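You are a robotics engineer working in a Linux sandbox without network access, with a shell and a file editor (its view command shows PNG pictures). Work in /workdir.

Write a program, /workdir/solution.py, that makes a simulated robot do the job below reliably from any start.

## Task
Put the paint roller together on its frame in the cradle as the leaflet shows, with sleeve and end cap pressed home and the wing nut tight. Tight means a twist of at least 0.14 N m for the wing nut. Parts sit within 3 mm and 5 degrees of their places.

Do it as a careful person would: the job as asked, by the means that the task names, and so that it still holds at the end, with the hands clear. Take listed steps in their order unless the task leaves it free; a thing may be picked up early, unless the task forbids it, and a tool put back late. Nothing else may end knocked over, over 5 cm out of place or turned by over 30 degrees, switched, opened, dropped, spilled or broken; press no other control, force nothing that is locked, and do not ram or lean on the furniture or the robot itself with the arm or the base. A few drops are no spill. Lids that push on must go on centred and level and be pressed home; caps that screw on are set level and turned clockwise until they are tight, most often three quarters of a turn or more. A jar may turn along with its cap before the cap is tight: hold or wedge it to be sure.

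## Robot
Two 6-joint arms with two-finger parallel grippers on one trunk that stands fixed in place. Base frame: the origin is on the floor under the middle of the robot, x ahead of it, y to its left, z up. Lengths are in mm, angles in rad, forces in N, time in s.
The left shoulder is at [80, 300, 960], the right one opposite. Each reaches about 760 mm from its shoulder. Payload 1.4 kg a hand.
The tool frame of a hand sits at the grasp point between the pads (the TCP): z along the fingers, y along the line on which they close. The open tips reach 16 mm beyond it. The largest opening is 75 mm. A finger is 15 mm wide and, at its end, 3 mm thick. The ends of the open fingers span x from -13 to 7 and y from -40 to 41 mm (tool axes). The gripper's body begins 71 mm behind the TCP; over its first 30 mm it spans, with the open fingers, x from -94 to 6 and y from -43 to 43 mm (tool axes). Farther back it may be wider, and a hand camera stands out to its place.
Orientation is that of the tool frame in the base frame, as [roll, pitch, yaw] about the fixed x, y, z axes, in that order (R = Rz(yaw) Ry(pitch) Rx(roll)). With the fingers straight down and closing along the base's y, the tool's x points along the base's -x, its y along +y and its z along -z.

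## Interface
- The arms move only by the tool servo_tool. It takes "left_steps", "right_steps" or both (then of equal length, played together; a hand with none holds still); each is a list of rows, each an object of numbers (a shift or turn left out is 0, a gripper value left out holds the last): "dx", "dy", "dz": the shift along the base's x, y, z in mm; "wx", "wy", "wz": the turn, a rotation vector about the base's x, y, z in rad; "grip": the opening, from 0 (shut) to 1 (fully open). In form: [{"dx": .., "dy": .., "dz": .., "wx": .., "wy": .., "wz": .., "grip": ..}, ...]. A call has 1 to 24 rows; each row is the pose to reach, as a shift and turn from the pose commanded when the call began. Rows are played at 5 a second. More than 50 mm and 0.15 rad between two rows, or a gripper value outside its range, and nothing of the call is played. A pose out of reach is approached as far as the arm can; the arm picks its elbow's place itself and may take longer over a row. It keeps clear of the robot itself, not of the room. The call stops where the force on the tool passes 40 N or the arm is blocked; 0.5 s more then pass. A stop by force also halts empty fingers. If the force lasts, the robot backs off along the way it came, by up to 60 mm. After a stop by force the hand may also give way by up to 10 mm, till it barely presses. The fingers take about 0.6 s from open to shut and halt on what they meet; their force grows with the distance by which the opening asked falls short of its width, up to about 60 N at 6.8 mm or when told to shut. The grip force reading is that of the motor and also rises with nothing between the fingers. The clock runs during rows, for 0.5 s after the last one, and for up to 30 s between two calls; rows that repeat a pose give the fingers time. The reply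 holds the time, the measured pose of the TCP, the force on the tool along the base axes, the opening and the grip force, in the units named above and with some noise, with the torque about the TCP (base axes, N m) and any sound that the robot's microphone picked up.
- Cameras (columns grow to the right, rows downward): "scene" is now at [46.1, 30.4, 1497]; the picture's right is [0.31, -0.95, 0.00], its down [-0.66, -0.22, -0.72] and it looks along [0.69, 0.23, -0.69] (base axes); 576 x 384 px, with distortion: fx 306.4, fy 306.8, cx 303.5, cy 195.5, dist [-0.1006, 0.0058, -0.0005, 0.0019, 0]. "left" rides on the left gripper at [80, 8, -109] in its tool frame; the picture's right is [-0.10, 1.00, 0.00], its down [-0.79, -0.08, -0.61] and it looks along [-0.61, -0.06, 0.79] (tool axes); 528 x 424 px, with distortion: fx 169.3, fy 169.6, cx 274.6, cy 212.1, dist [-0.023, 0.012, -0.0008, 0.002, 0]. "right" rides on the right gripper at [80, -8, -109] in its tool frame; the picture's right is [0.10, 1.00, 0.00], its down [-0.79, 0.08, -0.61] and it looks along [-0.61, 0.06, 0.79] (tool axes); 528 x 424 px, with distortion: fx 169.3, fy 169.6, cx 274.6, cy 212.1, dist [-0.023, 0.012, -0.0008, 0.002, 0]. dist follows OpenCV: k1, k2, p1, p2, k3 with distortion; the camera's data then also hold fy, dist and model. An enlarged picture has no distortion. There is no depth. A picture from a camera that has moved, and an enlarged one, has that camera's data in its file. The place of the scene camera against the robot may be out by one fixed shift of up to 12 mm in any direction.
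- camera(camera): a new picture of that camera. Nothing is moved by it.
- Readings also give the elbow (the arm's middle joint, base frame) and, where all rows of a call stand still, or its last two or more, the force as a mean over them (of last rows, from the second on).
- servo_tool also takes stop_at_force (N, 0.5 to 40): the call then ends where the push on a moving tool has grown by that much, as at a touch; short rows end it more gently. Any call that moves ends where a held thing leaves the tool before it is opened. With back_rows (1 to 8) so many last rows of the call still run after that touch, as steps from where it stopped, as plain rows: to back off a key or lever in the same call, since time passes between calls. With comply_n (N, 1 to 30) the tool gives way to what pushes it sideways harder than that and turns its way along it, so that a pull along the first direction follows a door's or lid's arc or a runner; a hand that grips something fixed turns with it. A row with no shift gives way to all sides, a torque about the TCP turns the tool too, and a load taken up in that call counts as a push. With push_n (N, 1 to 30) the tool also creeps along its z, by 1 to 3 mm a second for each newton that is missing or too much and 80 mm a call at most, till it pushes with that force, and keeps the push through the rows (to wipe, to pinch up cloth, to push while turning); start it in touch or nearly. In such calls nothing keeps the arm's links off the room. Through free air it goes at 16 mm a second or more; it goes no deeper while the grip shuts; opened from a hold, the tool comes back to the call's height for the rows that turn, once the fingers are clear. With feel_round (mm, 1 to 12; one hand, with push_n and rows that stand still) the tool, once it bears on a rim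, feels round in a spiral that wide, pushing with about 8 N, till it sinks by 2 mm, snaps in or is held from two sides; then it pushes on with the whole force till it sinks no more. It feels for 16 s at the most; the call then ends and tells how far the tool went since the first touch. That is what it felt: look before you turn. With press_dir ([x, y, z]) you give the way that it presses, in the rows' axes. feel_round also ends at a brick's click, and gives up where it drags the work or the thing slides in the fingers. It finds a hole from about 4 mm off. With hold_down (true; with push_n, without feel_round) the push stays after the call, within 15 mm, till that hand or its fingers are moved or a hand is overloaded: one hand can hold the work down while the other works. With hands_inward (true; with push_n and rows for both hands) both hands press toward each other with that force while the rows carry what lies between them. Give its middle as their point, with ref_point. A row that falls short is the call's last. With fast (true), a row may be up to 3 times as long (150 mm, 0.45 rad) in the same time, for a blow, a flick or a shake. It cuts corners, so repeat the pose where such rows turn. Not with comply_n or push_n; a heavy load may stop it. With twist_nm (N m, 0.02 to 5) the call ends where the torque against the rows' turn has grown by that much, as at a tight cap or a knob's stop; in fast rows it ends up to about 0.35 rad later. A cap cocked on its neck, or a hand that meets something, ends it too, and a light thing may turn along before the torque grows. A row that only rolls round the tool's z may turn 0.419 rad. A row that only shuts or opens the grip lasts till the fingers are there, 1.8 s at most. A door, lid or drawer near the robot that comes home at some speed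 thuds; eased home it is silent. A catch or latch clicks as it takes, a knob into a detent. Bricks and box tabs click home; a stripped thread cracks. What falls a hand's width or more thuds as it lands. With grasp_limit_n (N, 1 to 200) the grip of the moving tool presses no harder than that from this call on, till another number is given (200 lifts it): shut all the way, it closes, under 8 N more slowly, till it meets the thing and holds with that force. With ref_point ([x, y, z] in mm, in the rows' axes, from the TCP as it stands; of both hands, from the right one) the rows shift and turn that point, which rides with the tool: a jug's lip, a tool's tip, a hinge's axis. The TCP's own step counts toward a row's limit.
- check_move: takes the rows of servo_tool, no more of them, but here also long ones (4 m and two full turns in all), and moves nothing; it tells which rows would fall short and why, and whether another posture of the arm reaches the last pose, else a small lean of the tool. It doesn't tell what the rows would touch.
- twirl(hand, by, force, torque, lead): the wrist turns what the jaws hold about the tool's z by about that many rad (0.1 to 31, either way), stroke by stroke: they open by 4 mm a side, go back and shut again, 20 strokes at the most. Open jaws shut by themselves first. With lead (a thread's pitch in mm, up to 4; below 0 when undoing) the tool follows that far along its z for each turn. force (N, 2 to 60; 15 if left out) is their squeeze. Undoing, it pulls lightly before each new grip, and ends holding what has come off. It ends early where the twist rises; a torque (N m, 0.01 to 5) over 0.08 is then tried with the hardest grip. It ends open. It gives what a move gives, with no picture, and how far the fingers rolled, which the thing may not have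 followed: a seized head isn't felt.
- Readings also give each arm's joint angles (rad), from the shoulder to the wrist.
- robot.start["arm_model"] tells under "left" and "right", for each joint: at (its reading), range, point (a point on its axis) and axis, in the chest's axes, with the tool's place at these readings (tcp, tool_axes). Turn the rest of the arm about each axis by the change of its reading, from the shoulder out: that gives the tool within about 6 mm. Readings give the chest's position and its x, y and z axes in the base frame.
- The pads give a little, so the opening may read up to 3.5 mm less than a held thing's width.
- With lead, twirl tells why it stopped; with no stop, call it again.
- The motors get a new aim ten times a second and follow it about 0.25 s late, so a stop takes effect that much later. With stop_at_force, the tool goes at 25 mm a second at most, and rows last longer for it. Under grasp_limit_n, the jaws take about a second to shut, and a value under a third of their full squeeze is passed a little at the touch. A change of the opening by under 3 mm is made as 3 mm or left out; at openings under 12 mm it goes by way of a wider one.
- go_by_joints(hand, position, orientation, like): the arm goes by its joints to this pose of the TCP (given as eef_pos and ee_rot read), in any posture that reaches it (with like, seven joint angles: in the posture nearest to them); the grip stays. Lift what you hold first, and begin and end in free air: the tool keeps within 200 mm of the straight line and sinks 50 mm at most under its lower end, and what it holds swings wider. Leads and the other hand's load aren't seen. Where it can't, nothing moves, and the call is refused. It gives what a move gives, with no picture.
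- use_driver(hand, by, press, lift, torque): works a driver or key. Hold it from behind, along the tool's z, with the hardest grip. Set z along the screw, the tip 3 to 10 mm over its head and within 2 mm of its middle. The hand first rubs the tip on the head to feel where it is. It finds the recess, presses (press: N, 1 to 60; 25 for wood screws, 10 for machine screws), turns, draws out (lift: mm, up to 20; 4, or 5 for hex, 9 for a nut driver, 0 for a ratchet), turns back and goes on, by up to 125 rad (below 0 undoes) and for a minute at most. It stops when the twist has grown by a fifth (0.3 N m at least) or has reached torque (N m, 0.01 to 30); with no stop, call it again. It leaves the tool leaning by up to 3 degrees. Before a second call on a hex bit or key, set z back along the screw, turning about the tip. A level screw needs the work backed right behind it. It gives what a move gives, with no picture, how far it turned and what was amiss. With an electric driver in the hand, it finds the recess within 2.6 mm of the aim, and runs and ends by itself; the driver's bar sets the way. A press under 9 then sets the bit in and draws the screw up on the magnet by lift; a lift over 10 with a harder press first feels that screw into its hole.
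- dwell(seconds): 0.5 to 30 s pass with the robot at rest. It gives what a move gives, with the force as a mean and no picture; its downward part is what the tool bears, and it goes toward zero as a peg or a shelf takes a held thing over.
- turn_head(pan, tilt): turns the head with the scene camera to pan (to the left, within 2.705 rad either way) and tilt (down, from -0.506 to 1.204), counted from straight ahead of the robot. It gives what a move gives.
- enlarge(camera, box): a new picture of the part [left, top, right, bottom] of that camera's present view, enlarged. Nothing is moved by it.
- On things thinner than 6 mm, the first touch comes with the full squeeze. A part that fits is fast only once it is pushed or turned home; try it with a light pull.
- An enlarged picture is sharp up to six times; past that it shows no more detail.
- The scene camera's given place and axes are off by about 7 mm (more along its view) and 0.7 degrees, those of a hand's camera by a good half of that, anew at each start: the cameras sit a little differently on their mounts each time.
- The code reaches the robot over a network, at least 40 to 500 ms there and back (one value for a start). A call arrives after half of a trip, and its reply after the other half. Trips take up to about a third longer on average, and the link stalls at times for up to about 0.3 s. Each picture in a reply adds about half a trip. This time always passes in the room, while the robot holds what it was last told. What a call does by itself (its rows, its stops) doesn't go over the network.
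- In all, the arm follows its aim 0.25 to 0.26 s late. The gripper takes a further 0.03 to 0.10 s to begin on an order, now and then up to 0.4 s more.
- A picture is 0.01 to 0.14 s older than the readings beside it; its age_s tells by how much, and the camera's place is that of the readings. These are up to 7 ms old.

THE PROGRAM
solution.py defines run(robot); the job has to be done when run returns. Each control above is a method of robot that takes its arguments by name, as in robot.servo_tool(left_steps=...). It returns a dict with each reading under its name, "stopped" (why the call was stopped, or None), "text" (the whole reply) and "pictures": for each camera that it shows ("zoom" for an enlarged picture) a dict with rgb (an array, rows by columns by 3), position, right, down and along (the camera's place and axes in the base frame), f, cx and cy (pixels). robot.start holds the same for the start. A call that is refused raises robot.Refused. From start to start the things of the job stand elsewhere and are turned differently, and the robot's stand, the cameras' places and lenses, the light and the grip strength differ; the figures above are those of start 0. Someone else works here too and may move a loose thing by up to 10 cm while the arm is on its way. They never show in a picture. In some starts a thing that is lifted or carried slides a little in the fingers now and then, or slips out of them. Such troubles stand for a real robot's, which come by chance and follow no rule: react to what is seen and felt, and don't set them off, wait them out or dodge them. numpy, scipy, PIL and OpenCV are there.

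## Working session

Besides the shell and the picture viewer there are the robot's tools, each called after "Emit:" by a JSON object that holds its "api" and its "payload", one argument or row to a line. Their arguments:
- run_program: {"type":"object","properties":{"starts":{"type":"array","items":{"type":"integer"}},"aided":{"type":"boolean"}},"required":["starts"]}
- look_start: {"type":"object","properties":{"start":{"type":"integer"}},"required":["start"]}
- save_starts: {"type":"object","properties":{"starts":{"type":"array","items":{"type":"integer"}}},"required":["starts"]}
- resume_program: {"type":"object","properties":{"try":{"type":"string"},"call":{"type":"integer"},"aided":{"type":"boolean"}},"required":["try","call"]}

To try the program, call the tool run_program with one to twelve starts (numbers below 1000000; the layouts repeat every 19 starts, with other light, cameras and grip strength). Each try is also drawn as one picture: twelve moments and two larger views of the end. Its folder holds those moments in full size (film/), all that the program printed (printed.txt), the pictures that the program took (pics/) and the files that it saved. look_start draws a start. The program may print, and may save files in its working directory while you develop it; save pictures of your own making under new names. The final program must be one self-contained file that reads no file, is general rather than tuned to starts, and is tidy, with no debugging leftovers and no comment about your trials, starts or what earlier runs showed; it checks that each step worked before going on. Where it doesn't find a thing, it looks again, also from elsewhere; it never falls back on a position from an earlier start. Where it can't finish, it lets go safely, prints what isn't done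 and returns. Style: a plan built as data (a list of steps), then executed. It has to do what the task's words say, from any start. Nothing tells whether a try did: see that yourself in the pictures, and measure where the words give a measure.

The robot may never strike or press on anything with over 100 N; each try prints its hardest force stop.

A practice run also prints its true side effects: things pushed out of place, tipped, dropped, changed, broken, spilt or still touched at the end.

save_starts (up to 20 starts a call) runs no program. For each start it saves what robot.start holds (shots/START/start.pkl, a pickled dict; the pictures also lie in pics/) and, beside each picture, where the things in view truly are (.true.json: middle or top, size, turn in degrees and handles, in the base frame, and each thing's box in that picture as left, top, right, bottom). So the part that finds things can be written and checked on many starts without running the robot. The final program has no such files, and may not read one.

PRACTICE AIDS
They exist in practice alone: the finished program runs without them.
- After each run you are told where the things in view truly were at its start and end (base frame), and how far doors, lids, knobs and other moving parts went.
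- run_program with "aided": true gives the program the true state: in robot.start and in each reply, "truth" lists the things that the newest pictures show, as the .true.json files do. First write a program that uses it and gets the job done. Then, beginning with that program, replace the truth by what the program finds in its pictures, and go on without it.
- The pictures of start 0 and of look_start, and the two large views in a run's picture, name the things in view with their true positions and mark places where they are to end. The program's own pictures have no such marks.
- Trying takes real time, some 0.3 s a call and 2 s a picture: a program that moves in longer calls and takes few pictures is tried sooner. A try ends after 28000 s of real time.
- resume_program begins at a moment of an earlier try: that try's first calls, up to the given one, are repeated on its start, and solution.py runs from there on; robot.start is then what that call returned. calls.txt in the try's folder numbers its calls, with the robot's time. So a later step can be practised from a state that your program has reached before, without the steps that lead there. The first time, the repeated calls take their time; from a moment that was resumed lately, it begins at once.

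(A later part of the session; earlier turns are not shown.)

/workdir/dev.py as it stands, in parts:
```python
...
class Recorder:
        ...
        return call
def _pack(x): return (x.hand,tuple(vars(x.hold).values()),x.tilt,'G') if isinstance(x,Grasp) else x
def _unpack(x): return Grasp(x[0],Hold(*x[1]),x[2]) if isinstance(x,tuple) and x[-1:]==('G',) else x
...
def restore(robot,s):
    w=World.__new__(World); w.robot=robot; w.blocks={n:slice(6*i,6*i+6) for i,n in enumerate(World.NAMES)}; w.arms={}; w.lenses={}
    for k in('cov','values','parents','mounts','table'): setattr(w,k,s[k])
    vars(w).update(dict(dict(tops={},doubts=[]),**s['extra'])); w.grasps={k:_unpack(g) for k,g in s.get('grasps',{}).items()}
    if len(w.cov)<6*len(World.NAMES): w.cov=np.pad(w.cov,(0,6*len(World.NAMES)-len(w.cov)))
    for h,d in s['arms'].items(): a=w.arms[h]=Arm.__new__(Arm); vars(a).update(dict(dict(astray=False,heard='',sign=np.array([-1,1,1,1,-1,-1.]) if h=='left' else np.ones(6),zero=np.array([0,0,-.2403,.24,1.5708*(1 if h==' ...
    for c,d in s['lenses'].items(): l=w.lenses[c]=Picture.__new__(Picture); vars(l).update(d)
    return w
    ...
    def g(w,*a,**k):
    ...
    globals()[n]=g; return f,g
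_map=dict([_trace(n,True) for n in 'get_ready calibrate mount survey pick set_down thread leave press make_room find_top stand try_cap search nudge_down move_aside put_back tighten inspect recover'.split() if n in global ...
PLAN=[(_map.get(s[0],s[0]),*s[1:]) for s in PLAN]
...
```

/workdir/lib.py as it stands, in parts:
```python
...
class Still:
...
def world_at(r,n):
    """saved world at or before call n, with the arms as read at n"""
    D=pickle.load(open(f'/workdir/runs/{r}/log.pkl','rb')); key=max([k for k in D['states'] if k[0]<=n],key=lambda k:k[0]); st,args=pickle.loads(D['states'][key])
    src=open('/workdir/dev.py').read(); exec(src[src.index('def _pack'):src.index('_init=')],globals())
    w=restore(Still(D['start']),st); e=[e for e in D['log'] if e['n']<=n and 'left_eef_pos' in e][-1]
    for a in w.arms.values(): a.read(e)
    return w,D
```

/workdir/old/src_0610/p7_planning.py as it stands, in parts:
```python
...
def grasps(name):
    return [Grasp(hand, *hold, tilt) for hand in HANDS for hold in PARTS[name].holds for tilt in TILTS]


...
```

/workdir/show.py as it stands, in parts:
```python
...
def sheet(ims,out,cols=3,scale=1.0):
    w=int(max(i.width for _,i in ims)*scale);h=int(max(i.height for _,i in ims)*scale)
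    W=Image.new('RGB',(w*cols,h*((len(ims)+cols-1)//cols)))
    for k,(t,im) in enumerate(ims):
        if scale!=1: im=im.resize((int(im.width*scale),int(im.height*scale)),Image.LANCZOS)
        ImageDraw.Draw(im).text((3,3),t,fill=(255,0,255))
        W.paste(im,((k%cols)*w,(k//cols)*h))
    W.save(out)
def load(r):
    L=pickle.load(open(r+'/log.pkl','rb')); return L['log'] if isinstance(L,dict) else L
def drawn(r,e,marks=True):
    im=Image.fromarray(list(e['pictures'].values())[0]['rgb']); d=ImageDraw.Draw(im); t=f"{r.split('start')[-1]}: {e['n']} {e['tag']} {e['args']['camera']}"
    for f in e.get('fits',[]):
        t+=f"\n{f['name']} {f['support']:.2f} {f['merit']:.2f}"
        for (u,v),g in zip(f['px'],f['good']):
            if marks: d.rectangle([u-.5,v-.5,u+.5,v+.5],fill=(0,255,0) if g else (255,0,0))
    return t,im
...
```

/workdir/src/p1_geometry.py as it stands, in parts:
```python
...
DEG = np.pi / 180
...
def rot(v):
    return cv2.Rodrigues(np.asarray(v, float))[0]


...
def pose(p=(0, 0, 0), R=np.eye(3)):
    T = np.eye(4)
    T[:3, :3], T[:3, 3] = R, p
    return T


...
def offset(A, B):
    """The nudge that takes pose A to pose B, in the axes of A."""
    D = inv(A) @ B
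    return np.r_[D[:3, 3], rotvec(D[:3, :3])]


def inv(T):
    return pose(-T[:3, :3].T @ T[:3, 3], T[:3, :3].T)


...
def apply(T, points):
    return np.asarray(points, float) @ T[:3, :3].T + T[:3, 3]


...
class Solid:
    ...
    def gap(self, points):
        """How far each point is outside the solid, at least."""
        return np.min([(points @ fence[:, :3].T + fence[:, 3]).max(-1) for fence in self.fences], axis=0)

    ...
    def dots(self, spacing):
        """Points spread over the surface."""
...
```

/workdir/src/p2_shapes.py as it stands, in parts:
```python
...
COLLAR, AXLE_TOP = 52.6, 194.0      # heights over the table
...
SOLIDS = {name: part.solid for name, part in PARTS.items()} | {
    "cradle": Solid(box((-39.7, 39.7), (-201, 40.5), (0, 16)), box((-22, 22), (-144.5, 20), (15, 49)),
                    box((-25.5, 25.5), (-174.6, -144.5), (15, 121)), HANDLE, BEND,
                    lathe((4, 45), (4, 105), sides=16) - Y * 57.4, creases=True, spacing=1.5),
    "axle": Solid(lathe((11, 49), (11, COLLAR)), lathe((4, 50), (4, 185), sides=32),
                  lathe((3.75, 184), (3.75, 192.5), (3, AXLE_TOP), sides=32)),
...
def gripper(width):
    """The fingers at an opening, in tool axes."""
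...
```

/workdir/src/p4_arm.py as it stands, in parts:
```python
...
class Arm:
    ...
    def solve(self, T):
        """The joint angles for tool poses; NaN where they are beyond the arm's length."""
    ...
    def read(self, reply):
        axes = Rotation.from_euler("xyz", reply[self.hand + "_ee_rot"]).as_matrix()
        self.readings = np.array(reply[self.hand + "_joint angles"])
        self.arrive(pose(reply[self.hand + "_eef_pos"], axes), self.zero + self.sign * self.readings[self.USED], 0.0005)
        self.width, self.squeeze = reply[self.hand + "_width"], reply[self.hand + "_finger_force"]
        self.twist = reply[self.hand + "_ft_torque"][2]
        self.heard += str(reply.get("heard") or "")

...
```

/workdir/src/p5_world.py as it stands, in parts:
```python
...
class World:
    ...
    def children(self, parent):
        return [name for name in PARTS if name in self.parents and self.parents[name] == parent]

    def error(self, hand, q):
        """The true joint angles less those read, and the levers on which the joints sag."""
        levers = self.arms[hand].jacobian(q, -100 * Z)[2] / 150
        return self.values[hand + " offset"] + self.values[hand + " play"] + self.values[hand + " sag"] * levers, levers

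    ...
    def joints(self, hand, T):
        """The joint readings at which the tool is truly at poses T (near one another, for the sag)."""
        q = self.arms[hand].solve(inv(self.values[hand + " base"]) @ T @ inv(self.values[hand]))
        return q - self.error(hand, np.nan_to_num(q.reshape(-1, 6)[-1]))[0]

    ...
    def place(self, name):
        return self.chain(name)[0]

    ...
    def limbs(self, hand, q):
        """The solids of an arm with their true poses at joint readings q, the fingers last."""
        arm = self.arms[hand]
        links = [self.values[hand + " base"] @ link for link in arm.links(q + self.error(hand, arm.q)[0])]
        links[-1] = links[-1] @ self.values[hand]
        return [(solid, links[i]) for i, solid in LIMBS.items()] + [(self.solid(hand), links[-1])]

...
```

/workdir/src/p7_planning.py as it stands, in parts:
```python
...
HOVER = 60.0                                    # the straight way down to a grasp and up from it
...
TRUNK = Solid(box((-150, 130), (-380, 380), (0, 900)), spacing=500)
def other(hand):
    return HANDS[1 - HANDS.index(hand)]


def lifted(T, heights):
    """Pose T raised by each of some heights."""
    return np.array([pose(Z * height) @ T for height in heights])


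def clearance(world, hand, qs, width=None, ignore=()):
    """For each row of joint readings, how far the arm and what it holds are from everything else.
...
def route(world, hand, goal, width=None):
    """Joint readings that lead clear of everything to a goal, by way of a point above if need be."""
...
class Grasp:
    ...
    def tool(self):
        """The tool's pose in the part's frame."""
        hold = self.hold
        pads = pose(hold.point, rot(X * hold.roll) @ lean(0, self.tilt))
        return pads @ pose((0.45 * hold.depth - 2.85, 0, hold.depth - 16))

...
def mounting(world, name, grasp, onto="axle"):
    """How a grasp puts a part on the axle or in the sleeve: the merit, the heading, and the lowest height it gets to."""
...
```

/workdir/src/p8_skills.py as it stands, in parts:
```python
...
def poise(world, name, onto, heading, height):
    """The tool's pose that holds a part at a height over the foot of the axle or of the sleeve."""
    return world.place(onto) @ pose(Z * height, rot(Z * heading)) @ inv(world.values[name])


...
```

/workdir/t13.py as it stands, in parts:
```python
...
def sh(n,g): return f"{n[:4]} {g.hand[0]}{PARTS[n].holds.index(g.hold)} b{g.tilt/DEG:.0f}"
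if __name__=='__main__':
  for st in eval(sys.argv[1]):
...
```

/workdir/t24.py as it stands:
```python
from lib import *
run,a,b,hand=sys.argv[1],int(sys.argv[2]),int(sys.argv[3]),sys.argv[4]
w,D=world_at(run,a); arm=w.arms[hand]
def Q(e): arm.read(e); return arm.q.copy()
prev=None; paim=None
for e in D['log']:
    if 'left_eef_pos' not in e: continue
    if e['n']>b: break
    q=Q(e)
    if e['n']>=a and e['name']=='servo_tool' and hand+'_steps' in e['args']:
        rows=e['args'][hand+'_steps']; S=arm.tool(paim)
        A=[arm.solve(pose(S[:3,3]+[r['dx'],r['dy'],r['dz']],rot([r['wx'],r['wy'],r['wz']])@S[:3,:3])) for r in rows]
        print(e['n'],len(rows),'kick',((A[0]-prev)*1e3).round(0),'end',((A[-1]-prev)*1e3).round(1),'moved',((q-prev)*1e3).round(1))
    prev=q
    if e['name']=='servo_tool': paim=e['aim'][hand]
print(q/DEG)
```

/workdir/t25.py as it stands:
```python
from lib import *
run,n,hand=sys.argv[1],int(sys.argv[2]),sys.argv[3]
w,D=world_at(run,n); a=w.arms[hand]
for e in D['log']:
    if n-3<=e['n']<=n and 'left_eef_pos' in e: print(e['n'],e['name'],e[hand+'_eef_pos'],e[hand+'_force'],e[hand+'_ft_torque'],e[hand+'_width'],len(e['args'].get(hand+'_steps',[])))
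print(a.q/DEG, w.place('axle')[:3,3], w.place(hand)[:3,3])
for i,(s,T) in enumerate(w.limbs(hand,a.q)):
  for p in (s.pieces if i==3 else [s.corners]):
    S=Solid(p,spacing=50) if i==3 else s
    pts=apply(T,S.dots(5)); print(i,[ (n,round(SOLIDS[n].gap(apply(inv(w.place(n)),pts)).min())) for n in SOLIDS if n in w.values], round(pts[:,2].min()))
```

```bash
cd /workdir && cat > t34.py <<'E'
from lib import *
def at(run,n,step):
    D=pickle.load(open(f'/workdir/runs/{run}/log.pkl','rb')); st,args=pickle.loads(D['states'][n,step])
    src=open('/workdir/dev.py').read(); exec(src[src.index('def _pack'):src.index('_init=')],globals())
    return restore(Still(D['start']),st),[_unpack(a) for a in args]
def who(w,hand,q,op=None):
    L=w.limbs(hand,q); L[-1]=(gripper(op) if op else L[-1][0],L[-1][1]); B=[(f'L{i+1}',s,T) for i,(s,T) in enumerate(L[:3])]+[(f'palm',*L[3]),('fing',*L[4])]+[(n,SOLIDS[n],L[4][1]@w.values[n]) for n in w.children(hand)]
    r=[]; (front,right),(back,left)=w.table
    for nm,s,T in B:
        pts=apply(T,s.dots(8)); r+=[(round(SOLIDS[o].gap(apply(inv(w.place(o)),pts)).min()),nm,o) for o in SOLIDS if o in w.values and w.parents[o]!=hand]+[(round(pts[:,2].min()-740),nm,'table'),(round(left-pts[:,1].max()),nm,'leftwall'),(round(TRUNK.gap(pts).min()),nm,'trunk')]
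        r+=[(round(min(s2.gap(apply(inv(T2),pts)).min() for s2,T2 in w.limbs(other(hand),w.arms[other(hand)].q))),nm,'otherarm')]
    return ' '.join(f'{a}:{b}-{c[:8]}' for a,b,c in sorted(r)[:3])
def tell(w,hand,goal,op=None):
    a=w.arms[hand]; print('from',a.q/DEG,w.place(hand)[:3,3],'to',goal/DEG,a.tool(goal)[:3,3])
    for s in np.linspace(0,1,9): q=a.q+s*(goal-a.q); print(f'{s:.2f}',clearance(w,hand,[q],op).round(),who(w,hand,q,op))
    t0=time.time()
    try: print(route(w,hand,goal,op)/DEG)
    except Trouble as e: print(e)
    print(time.time()-t0)
if __name__=='__main__':
    w,(n,g,pl)=at('044_start32',223,'pick'); tell(w,g.hand,w.joints(g.hand,pose(Z*HOVER)@pl@g.before),75)
    w,(n,st)=at('044_start22',153,'set_down'); tell(w,'left',w.joints('left',pose(Z*HOVER)@st@inv(w.values[n])))
    w,(n,)=at('044_start30',421,'thread'); _,h,_=mounting(w,n,w.grasps[n]); tell(w,'right',w.joints('right',poise(w,n,'axle',h,AXLE_TOP+30)))
    w,(n,)=at('044_start30',451,'thread'); _,h,_=mounting(w,n,w.grasps[n]); tell(w,'right',w.joints('right',poise(w,n,'axle',h,AXLE_TOP+30)))
E
python3 t34.py
```

```text
from [  8.41 -29.97 106.25  85.06   3.1    8.24] [ 230.82  324.92 1008.68] to [-47.53  56.99  64.1   81.62 -47.95  58.95] [423.38 123.29 837.26]
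0.00 [48.] 48:fing-leftwall 67:L3-leftwall 67:palm-leftwall
0.12 [48.] 50:fing-leftwall 63:palm-leftwall 92:L1-leftwall
0.25 [48.] 59:palm-leftwall 65:fing-leftwall 86:L1-leftwall
0.38 [48.] 69:palm-leftwall 89:L1-leftwall 91:L2-leftwall
0.50 [48.] 92:L1-leftwall 96:palm-leftwall 108:L2-leftwall
0.62 [48.] 90:fing-sleeve 99:L1-leftwall 101:L1-trunk
0.75 [48.] 56:fing-sleeve 67:palm-sleeve 82:L3-axle
0.88 [25.] 25:fing-sleeve 34:palm-sleeve 56:L3-axle
1.00 [9.] 9:fing-sleeve 36:palm-sleeve 54:fing-cradle
there is no clear way for the left arm
1.9917352199554443
from [ 7.62 61.56 44.02 28.11 -8.54 -8.38] [699.16 406.3  815.6 ] to [-65.16  57.48  48.    56.27 -43.91 108.58] [ 423.17 -138.53  882.43]
0.00 [42.] 44:sleeve-table 51:L1-trunk 59:fing-table
0.12 [-1.] -1:sleeve-leaflet 35:sleeve-table 40:fing-leaflet
0.25 [0.] 0:sleeve-leaflet 29:sleeve-table 44:fing-table
0.38 [-9.] -9:fing-spacer t -9:palm-spacer t -2:fing-axle
0.50 [-8.] -10:sleeve-spacer t -9:sleeve-cradle -8:fing-spacer t
0.62 [-15.] -17:sleeve-cradle -3:fing-cradle 8:sleeve-hub
0.75 [8.] 6:sleeve-cradle 16:fing-cradle 31:sleeve-bush
0.88 [39.] 39:sleeve-bush 48:sleeve-table 50:sleeve-cradle
1.00 [46.] 53:L3-otherarm 55:L1-trunk 61:sleeve-table
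there is no clear way for the left arm
1.7512989044189453
from [ 13.12  49.54  67.8   49.54 -27.33 108.79] [536.26 -84.66 812.38] to [36.33 43.57 50.77 15.11 -1.18  4.37] [ 591.89   99.54 1011.03]
0.00 [18.] 18:fing-cradle 25:palm-cradle 39:wing nut-cradle
0.12 [10.] 10:fing-cradle 19:palm-cradle 31:wing nut-cradle
0.25 [-0.] 0:fing-cradle 16:palm-cradle 24:wing nut-cradle
0.38 [12.] 12:fing-cradle 24:palm-cradle 29:wing nut-cradle
0.50 [14.] 14:fing-cradle 31:wing nut-cradle 41:palm-cradle
0.62 [12.] 12:fing-cradle 20:wing nut-cradle 23:fing-sleeve
0.75 [5.] 5:fing-end cap 7:fing-sleeve 10:wing nut-sleeve
0.88 [4.] 4:wing nut-bush 8:wing nut-end cap 11:fing-axle
1.00 [29.] 29:wing nut-axle 36:fing-axle 39:wing nut-bush
there is no clear way for the right arm
1.9589059352874756
from [  46.56   46.04   65.15   63.13    0.71 -107.93] [441.36  -1.06 811.52] to [ 37.    40.33  77.59 -30.31   1.2    0.5 ] [ 585.35   91.97 1009.27]
0.00 [48.] 53:wing nut-table 55:fing-table 55:palm-cradle
0.12 [48.] 56:fing-table 58:wing nut-table 61:palm-cradle
0.25 [48.] 60:fing-cradle 60:palm-cradle 61:fing-table
0.38 [48.] 48:fing-cradle 54:wing nut-cradle 55:fing-sleeve
0.50 [29.] 29:fing-sleeve 37:wing nut-sleeve 38:fing-end cap
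0.62 [8.] 8:fing-sleeve 16:fing-end cap 17:wing nut-sleeve
0.75 [-4.] -4:wing nut-sleeve -3:fing-end cap -1:fing-sleeve
0.88 [-4.] -4:wing nut-bush 1:wing nut-axle 4:wing nut-end cap
1.00 [30.] 30:wing nut-axle 39:fing-axle 40:wing nut-bush
[[ 47.65  36.63  58.3   -3.14   0.57 -12.68]
 [ 47.65  36.63  58.3   -3.14   0.57 -12.68]
 [ 37.    40.33  77.59 -30.31   1.2    0.5 ]]
0.29608654975891113
```

```bash
cd /workdir && python3 t25.py 044_start30 452 right; python3 - <<'E'
from lib import *
D=pickle.load(open('runs/044_start30/log.pkl','rb'))
for e in D['log']:
    if e['n'] in (451,452,485) : print(e['text'][:1500]); print(len(e['args'].get('right_steps',[])))
E
```

```text
449 servo_tool [427.2, 26.3, 764.2] [0.1, 0.4, 0.0] [0.04, -0.01, -0.03] 38.6 6
450 servo_tool [423.6, 20.6, 815.1] [-0.6, -0.1, -1.9] [0.03, 0.0, -0.02] 38.6 6
452 servo_tool [521.6, 172.6, 1038.1] [-2.0, -1.6, 0.4] [0.06, -0.01, 0.01] 38.6 24
[ 47.24  38.7   59.63   4.12   0.4  -22.58] [620.98  89.7  739.7 ] [ 548.56  160.43 1012.27]
0 [('hub', 382), ('spacer tube', 396), ('sleeve', 380), ('end cap', 386), ('bush', 397), ('wing nut', 431), ('cradle', 308), ('axle', 396), ('leaflet', 600)] 977
1 [('hub', 280), ('spacer tube', 236), ('sleeve', 220), ('end cap', 223), ('bush', 233), ('wing nut', 246), ('cradle', 233), ('axle', 238), ('leaflet', 492)] 1099
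2 [('hub', 267), ('spacer tube', 197), ('sleeve', 181), ('end cap', 183), ('bush', 190), ('wing nut', 130), ('cradle', 220), ('axle', 193), ('leaflet', 450)] 1086
3 [('hub', 193), ('spacer tube', 130), ('sleeve', 114), ('end cap', 108), ('bush', 106), ('wing nut', 65), ('cradle', 161), ('axle', 101), ('leaflet', 352)] 1011
3 [('hub', 235), ('spacer tube', 164), ('sleeve', 148), ('end cap', 137), ('bush', 132), ('wing nut', 96), ('cradle', 186), ('axle', 130), ('leaflet', 400)] 1053
3 [('hub', 155), ('spacer tube', 127), ('sleeve', 110), ('end cap', 115), ('bush', 127), ('wing nut', 107), ('cradle', 116), ('axle', 134), ('leaflet', 356)] 973
3 [('hub', 133), ('spacer tube', 118), ('sleeve', 101), ('end cap', 106), ('bush', 118), ('wing nut', 106), ('cradle', 101), ('axle', 125), ('leaflet', 335)] 949
4 [('hub', 177), ('spacer tube', 106), ('sleeve', 91), ('end cap', 93), ('bush', 86), ('wing nut', 0), ('cradle', 152), ('axle', 78), ('leaflet', 306)] 994
5.98 times; it has an f, cx and cy of its own
0
clock: 664.3
left_eef_pos: [226.4, 320.9, 1008.7]
left_ee_rot: [-3.138, 0.34, -3.141]
left_force: [0.6, -1.0, -0.3]
left_ft_torque: [0.0, -0.01, 0.02]
left_width: 36.3
left_finger_force: 0.1
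left_joint angles: [-0.141, -0.536, 0.0, 2.094, 1.246, 1.52, -0.133]
left_elbow: [-54.1, 284.0, 1186.9]
right_eef_pos: [521.6, 172.6, 1038.1]
right_ee_rot: [-2.091, 1.122, -1.23]
right_force: [-2.0, -1.6, 0.4]
right_ft_torque: [0.06, -0.01, 0.01]
right_width: 38.6
right_finger_force: 21.7
right_joint angles: [0.824, 0.675, 0.0, 1.281, -0.168, 1.578, -0.394]
right_elbow: [186.0, -164.0, 1166.0]
right joints allow a turn about the tool's z of: [2.443, -1.571]
chest position: [-0.1, -0.1, 960.1]
chest axes: [[1.0, 0.0, 0.0], [0.0, 1.0, 0.0], [0.0, 0.0, 1.0]]
head pan, tilt: [-0.002, 0.92]
stops so far: 1
stopped in row 24 (right hand): the arm was blocked; the commanded pose is now the measured one
24
clock: 714.9
left_eef_pos: [226.4, 320.9, 1008.7]
left_ee_rot: [-3.138, 0.34, -3.141]
left_force: [0.6, 0.3, -0.3]
left_ft_torque: [0.05, 0.03, -0.05]
left_width: 36.3
left_finger_force: 0.0
left_joint angles: [-0.141, -0.536, 0.0, 2.094, 1.246, 1.52, -0.133]
left_elbow: [-54.1, 284.0, 1186.9]
right_eef_pos: [434.0, 29.6, 818.3]
right_ee_rot: [-3.105, 0.126, -1.575]
right_force: [1.6, 0.7, -1.2]
right_ft_torque: [-0.01, 0.02, 0.0]
right_width: 18.8
right_finger_force: 0.1
right_joint angles: [0.764, 1.059, 0.0, 0.86, 1.108, 1.506, -0.798]
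right_elbow: [241.1, -126.9, 1088.8]
right joints allow a turn about the tool's z of: [2.967, -1.222]
chest position: [-0.1, -0.1, 960.1]
chest axes: [[1.0, 0.0, 0.0], [0.0, 1.0, 0.0], [0.0, 0.0, 1.0]]
head pan, tilt: [-0.002, 0.92]
stops so far: 1
stopped in row 6 (right hand): the held thing left the tool; the commanded pose is now the measured one
6
```

```bash
cd /workdir && python3 show.py 'runs/044_start30' '400-421,438-452,467-514' v/m1.png 6 0.55
```

```text
(no output)
```

View /workdir/v/m1.png

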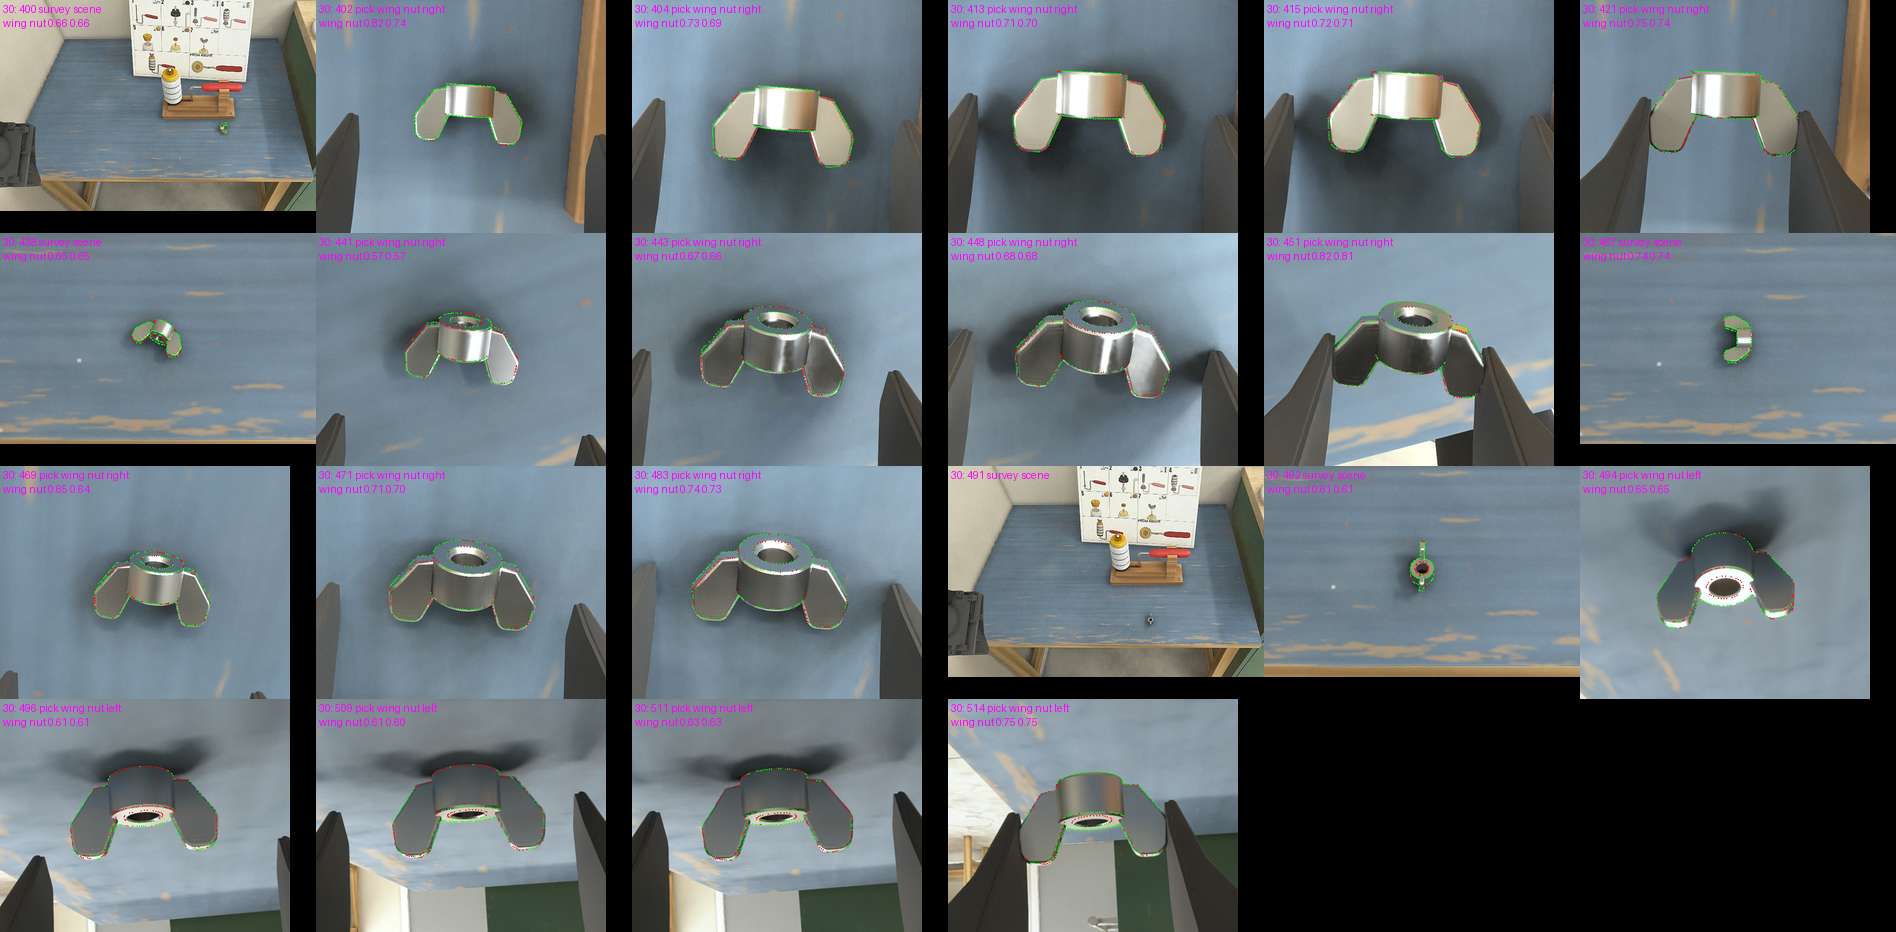

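```bash
cd /workdir && python3 - <<'E'
from lib import *
import glob
w,D=world_at('044_start30',452); a=w.arms['right']; e=[e for e in D['log'] if e['n']==452][0]; p=[e for e in D['log'] if e['n']==450][0]
print(a.q/DEG, e['aim']['right']/DEG, offset(a.tool(e['aim']['right']),a.tool(a.q)), e['clock']-p['clock'])
S=a.tool(p['aim']['right'])
for x in e['args']['right_steps'][-8:]: print(a.solve(pose(S[:3,3]+[x['dx'],x['dy'],x['dz']],rot([x['wx'],x['wy'],x['wz']])@S[:3,:3]))/DEG)
for r in sorted(glob.glob('runs/0[24]4_*')):
    for e in load(r):
        if e.get('stopped'): print(r[5:],e['n'],e['tag'],e['stopped'][:90])
E
python3 t24.py 044_start30 470 486 right
```

```text
[ 47.24  38.7   59.63   4.12   0.4  -22.58] [ 47.8   36.71  58.3    2.56   0.19 -21.72] [39.32  7.41  3.59 -0.02  0.08 -0.01] 6.399999999999977
[ 47.5   39.26  60.16  20.52   0.35 -47.53]
[ 47.54  38.9   59.89  17.95   0.33 -43.84]
[ 47.59  38.53  59.62  15.38   0.3  -40.15]
[ 47.63  38.17  59.36  12.82   0.28 -36.45]
[ 47.67  37.8   59.09  10.25   0.26 -32.77]
[ 47.71  37.44  58.83   7.69   0.24 -29.09]
[ 47.76  37.08  58.56   5.13   0.21 -25.4 ]
[ 47.8   36.71  58.3    2.56   0.19 -21.72]
024_start20 291 press sleeve stopped in row 5 (left hand): the arm was blocked (hand on something outside); the command
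024_start20 535 press end cap stopped in row 9 (right hand): the force on the tool passed its limit at 40 N (the reading
024_start22 412 press end cap stopped in row 5 (left hand): the arm was blocked (hand on something outside); the command
024_start22 416 press end cap stopped in row 5 (left hand): the arm was blocked (hand on something outside); the command
024_start22 448 press end cap stopped in row 5 (left hand): the arm was blocked (hand on something outside); the command
024_start22 597 pick wing nut stopped in row 3 (left hand): the force on the tool passed its limit at 40 N (the readings
024_start29 197 pick sleeve stopped in row 6 (left hand): the held thing left the tool; the commanded pose is now the 
024_start29 397 press end cap stopped in row 4 (left hand): the arm was blocked (hand on something outside); the command
024_start29 412 pick bush stopped in row 3 (left hand): the force on the tool passed its limit at 40 N (the readings
024_start29 464 pick wing nut stopped in row 6 (left hand): the held thing left the tool; the commanded pose is now the 
024_start30 757 tighten  stopped in row 18 (left hand): the held thing left the tool; the commanded pose is now the
024_start31 302 press end cap stopped in row 5 (left hand): the arm was blocked (hand on something outside); the command
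024_start31 339 press end cap stopped in row 5 (left hand): the arm was blocked (hand on something outside); the command
024_start31 371 press end cap stopped in row 5 (left hand): the arm was blocked (hand on something outside); the command
024_start32 451 press end cap stopped in row 5 (right hand): the arm was blocked (hand on something outside); the comman
024_start32 480 press end cap stopped in row 5 (right hand): the arm was blocked (hand on something outside); the comman
024_start32 515 press end cap stopped in row 5 (right hand): the arm was blocked (hand on something outside); the comman
024_start32 555 press end cap stopped in row 5 (right hand): the arm was blocked (hand on something outside); the comman
024_start32 589 press end cap stopped in row 5 (right hand): the arm was blocked (hand on something outside); the comman
024_start33 391 press end cap stopped in row 5 (left hand): the arm was blocked (hand on something outside); the command
024_start33 395 press end cap stopped in row 4 (left hand): the arm was blocked (hand on something outside); the command
024_start33 516 set_down wing nut stopped in row 3 (right hand): the force on the tool passed its limit at 40 N (the reading
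044_start28 631 tighten  stopped in row 11 (left hand): the held thing left the tool; the commanded pose is now the
044_start29 669 tighten  stopped in row 12 (left hand): the held thing left the tool; the commanded pose is now the
044_start30 452 thread wing nut stopped in row 24 (right hand): the arm was blocked; the commanded pose is now the measure
044_start30 485 pick wing nut stopped in row 6 (right hand): the held thing left the tool; the commanded pose is now the
044_start34 795 tighten  stopped in row 11 (left hand): the held thing left the tool; the commanded pose is now the
044_start34 842 tighten  stopped in row 15 (left hand): the force on the tool passed its limit at 69 N (the reading
470 8 kick [  2.  15.  21. -28.   0.   2.] end [   9.9   78.9  105.  -151.9   -5.8   15.8] moved [   2.5   59.    96.2 -140.1   -1.4    7.1]
472 3 kick [  0.  68.   0. -43. -38. -28.] end [ 0.2  6.1  0.2 -4.1 -3.7 -2.2] moved [-2.2 19.3  2.6 -6.  -9.2 -3.5]
473 3 kick [ -0.   0.  -0. -50. -38. -26.] end [ 0.   0.  -0.  -6.1 -4.4 -1.2] moved [-0.   1.6 -1.1 -4.2 -2.1 -1. ]
474 3 kick [  0.  -0.   0. -49. -37.  -0.] end [-0.   0.   0.  -4.2 -3.1 -0. ] moved [-0.6 -0.8  1.9 -1.4 -1.6  0.9]
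475 3 kick [  0.   0.  -0. -53. -39. -25.] end [-0.  -0.   0.  -4.4 -3.1 -0.3] moved [ 0.1  0.6 -1.6  0.5 -0.8 -1.2]
476 3 kick [ -0.   0.  -0. -56. -40.  -0.] end [-0.   0.  -0.  -3.9 -2.6 -0. ] moved [ 0.4  0.1 -0.1 -1.6  0.3  0.4]
477 3 kick [  0.   0.   0. -58. -42.   0.] end [ 0.   0.   0.  -3.1 -2.3  0. ] moved [-0.3  0.6 -1.4 -0.  -0.8 -0.1]
478 3 kick [ -0.   0.   0. -63. -44.  -0.] end [ 0.   0.  -0.  -2.5 -2.3  0. ] moved [-1.2 -0.1 -0.2  0.  -0.9  0.5]
479 3 kick [  0.   0.   0. -69. -49.   0.] end [ 0.   0.  -0.  -2.4 -3.4  0. ] moved [-0.2 -0.1 -0.2  0.   0.  -0.1]
480 3 kick [  0.   0.   0. -74. -50.   0.] end [-0.   0.  -0.  -2.3 -3.7  0. ] moved [ 0.2 -0.3  0.  -0.3 -0.9  0.2]
481 3 kick [  0.  -0.   0. -78. -48.  -0.] end [ 0.  -0.  -0.  -2.  -3.1  0. ] moved [ 0.6 -0.6  1.2 -0.6 -0.1  0.4]
482 3 kick [  0.   0.  -0. -81. -45.   0.] end [ 0.   0.  -0.  -2.2 -2.3  0. ] moved [-0.5  1.4 -3.3  0.5 -1.2 -0.3]
484 6 kick [-0.  0.  0.  0.  1. -1.] end [-0.   0.5  0.2  0.1  1.1 -0.9] moved [-0.2 -0.6  1.7 -2.5  1.2 -0. ]
485 6 kick [ -0. -27. -21.  39.   1.  -0.] end [  -2.7  -85.5 -117.4  193.5    1.4   -2.7] moved [  -2.4  -65.5 -104.7  182.1    0.1   -1.7]
486 6 kick [ -0. -20. -13.  11.   1.  -1.] end [ -0.4 -20.  -12.7  11.4   1.3  -1. ] moved [ 0.9  0.6  2.1 -1.5  0.3 -1.3]
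[ 43.81  60.72  35.63  77.15  -3.7  -45.76]
```

```bash
cd /workdir && python3 - <<'E'
from show import *
sel={'29':[122,123,124,125,126,127,133,139,145,151],'21':range(268,277),'34':[237,238,239],'22':[125,127,130,131],'19':[427,428,449,450]}
ims=[drawn('runs/044_start'+s,e) for s,ns in sel.items() for e in load('runs/044_start'+s) if e['pictures'] and e['n'] in ns]
sheet(ims,'v/m1.png',5,0.65)
E
sed -n '/find_top/,/PROUD/p' runs/044_start29/notes.txt | grep -E "choose|TROUBLE|held|set_down"
```

```text
[123 t218]     choose = (l/74/-64,T[648. 269. 768.],None)
[127 t230] TROUBLE the sleeve has moved
[131 t237]     choose = (l/74/-64,T[649. 268. 768.],None)
[133 t245] TROUBLE the sleeve isn't where it was
[137 t252]     choose = (l/74/-64,T[650. 267. 768.],None)
[139 t261] TROUBLE the sleeve isn't where it was
[143 t268]     choose = (l/74/-64,T[651. 266. 768.],None)
[145 t277] TROUBLE the sleeve isn't where it was
[149 t284]     choose = (l/74/-64,T[651. 265. 768.],None)
[195 t350]    held [-6.13 -1.86 -1.63 -1.41  2.04  0.11] w 54.80
[195 t350] > set_down (sleeve,T[442. 272. 740.])
[209 t377]     choose = (l/24/48,T[503. -67. 740.],None)
[226 t403]    held [-0.7  -0.03  1.1  -0.28  0.02  0.12] w 43.20
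```

View /workdir/v/m1.png

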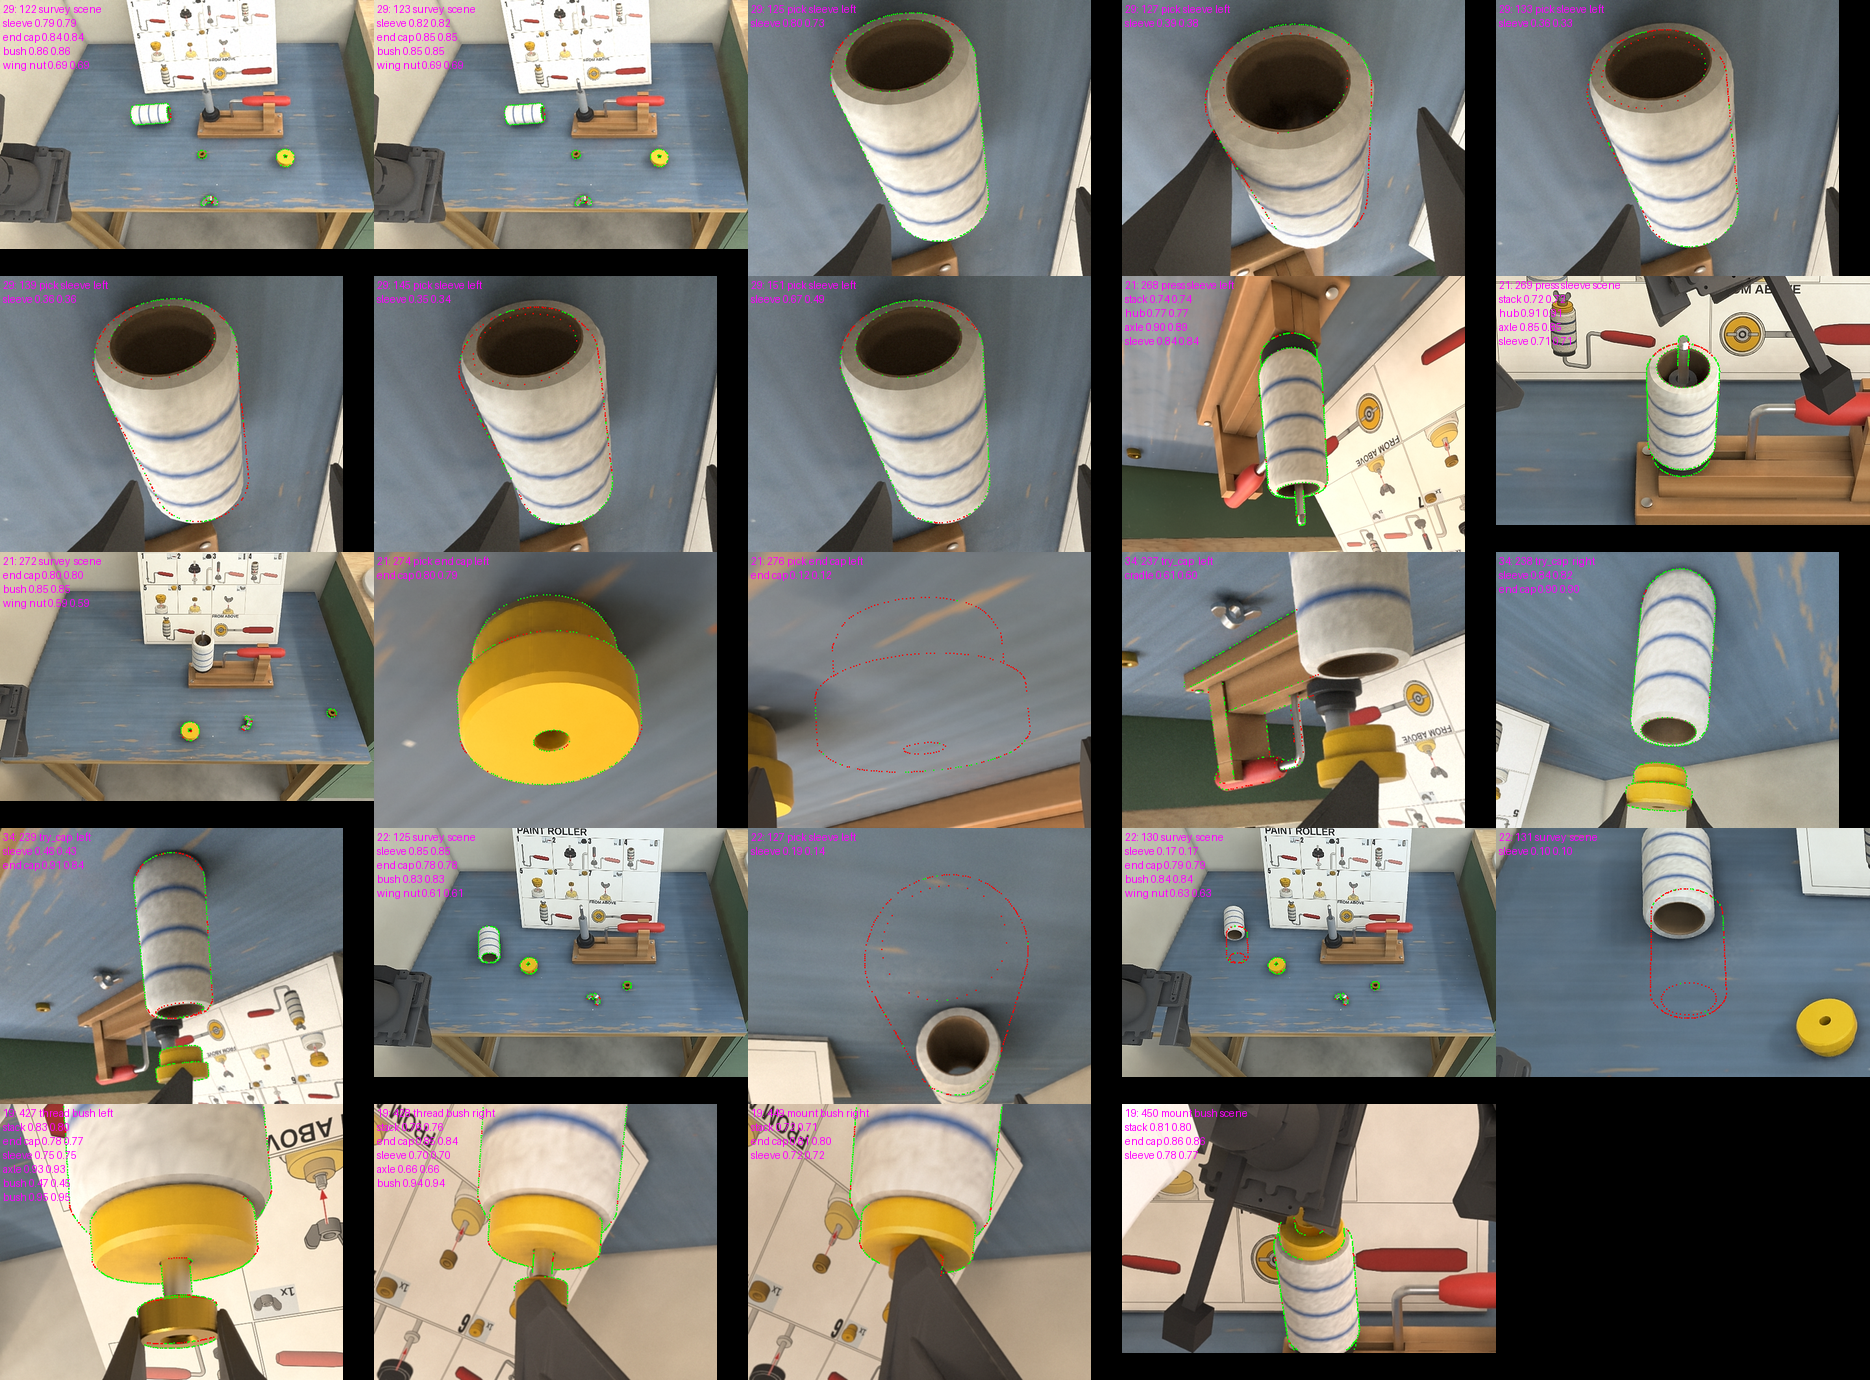

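```bash
cd /workdir && python3 t24.py 044_start19 421 451 left; python3 - <<'E'
from lib import *
w,D=world_at('044_start19',448); a=w.arms['left']; print(a.low/DEG,a.high/DEG,a.base,a.lengths,a.tail)
print(w.joints('left',lifted(w.place('left'),[0,10,20,40,60]))/DEG, a.q/DEG, w.error('left',a.q)[0]/DEG)
E
```

```text
421 18 kick [ 12.   2. -45.  34.  13.  -4.] end [ 442.8   32.7 -750.3  723.3   64.    61.2] moved [ 438.4   28.9 -766.2  725.5   66.1   52.6]
426 5 kick [  1. -23.  47. -44.  -7.   2.] end [   1.8  -50.1  164.4 -137.   -16.7   12.4] moved [  -0.3   -6.   140.1 -110.   -10.5    0.5]
429 3 kick [  1. -69.  -1.  18. -22.  -0.] end [ 0.6 -3.7 -1.  -1.3  0.5 -0.2] moved [ -0.4 -11.6   3.5  -3.   -5.2  -0.5]
430 3 kick [  0. -60.   0.  -0.   0.  21.] end [ 0.  -2.3 -0.  -0.   0.   0.7] moved [-0.6 -0.4 -0.1  0.3  0.   4.5]
431 3 kick [  0. -65.  -0.   0. -20.   0.] end [ 0.  -2.2 -0.   0.  -0.6  0. ] moved [ -0.1  -7.5  20.2 -11.4  -2.   -0. ]
432 5 kick [  0. -28. -34.   6.   1. -10.] end [ 0.  -1.4 -3.5  0.   0.  -1.1] moved [  1.8 -17.9   3.7  -1.    0.4  -3.5]
433 3 kick [  0.  53.  -0. -48.  21. -30.] end [-0.   4.7  0.  -3.9  1.2 -4.9] moved [ -1.5  10.2  12.8 -16.    5.1  -6.9]
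434 5 kick [  1. -32. -31.   6. -15.  13.] end [ 0.  -1.7 -2.3  0.  -2.6  2. ] moved [ -0.9 -21.5  -2.3  -3.4 -11.    6.9]
435 3 kick [  0.  53.  -0.  21.   0. -26.] end [-0.   4.7  0.   0.6 -0.  -3. ] moved [-0.6 19.7  1.9  4.5 -2.2 -7.5]
436 3 kick [  0.  -0. -52.  -0.   0. -22.] end [-0.  -0.  -2.9 -0.  -0.  -2. ] moved [-1.4  0.8 -9.4  0.6  0.4 -4.3]
437 3 kick [  0.   0.   0.  21. -23.  19.] end [ 0.   0.  -0.   1.4 -2.3  1.1] moved [ 0.9  0.3  3.  -0.5 -5.1  0.3]
438 3 kick [ -0.   0.  -0.   0.  -0. -29.] end [-0.   0.  -0.   0.  -0.  -4.3] moved [ 0.7  0.1  0.1 -0.1  0.7 -7.1]
441 3 kick [  0.   1.  -0.  21.  30. -37.] end [ 0.3  1.2 -0.1  0.   5.6 -7.2] moved [ -0.3   0.2   0.7   0.5   9.2 -12.3]
444 8 kick [ 0. 15. -0. -1.  1. -0.] end [ 0.4 49.3 -0.2 -1.5  1.1 -0.4] moved [ 1.7 28.7  3.6 -2.2  2.8 -0.2]
447 8 kick [ -0.  27. -36.  37.   0.   4.] end [  -5.9  234.6 -446.1  377.    -6.4   25.5] moved [  -4.7  222.7 -465.7  346.5   -2.2   13.7]
448 3 kick [ 0. -0. 20. -0.  0. -0.] end [ 0.  -0.  19.6 -0.   0.  -0. ] moved [  0.3  22.8 -49.2  29.8   0.1   0.1]
[-18.96  64.45   8.75  64.56   0.28  -1.52]
[-173.    -88.02   11.46  -74.25  -88.   -118.  ] [148.   117.98 161.26 101.75  88.   118.  ] [ 60.  300.  959.8] [ 20.   263.99 252.31  73.93] [ 43.95   0.05 166.32]
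[[-18.96  64.71   8.75  64.66   0.27  -1.52]
 [-18.96    nan    nan    nan   0.27  -1.52]
 [-18.96    nan    nan    nan   0.27  -1.52]
 [-18.95    nan    nan    nan   0.28  -1.51]
 [-18.94    nan    nan    nan   0.28  -1.51]] [-18.96  64.49   8.67  64.59   0.28  -1.52] [ 0.24  0.89  0.09  1.93 -0.02  0.78]
```

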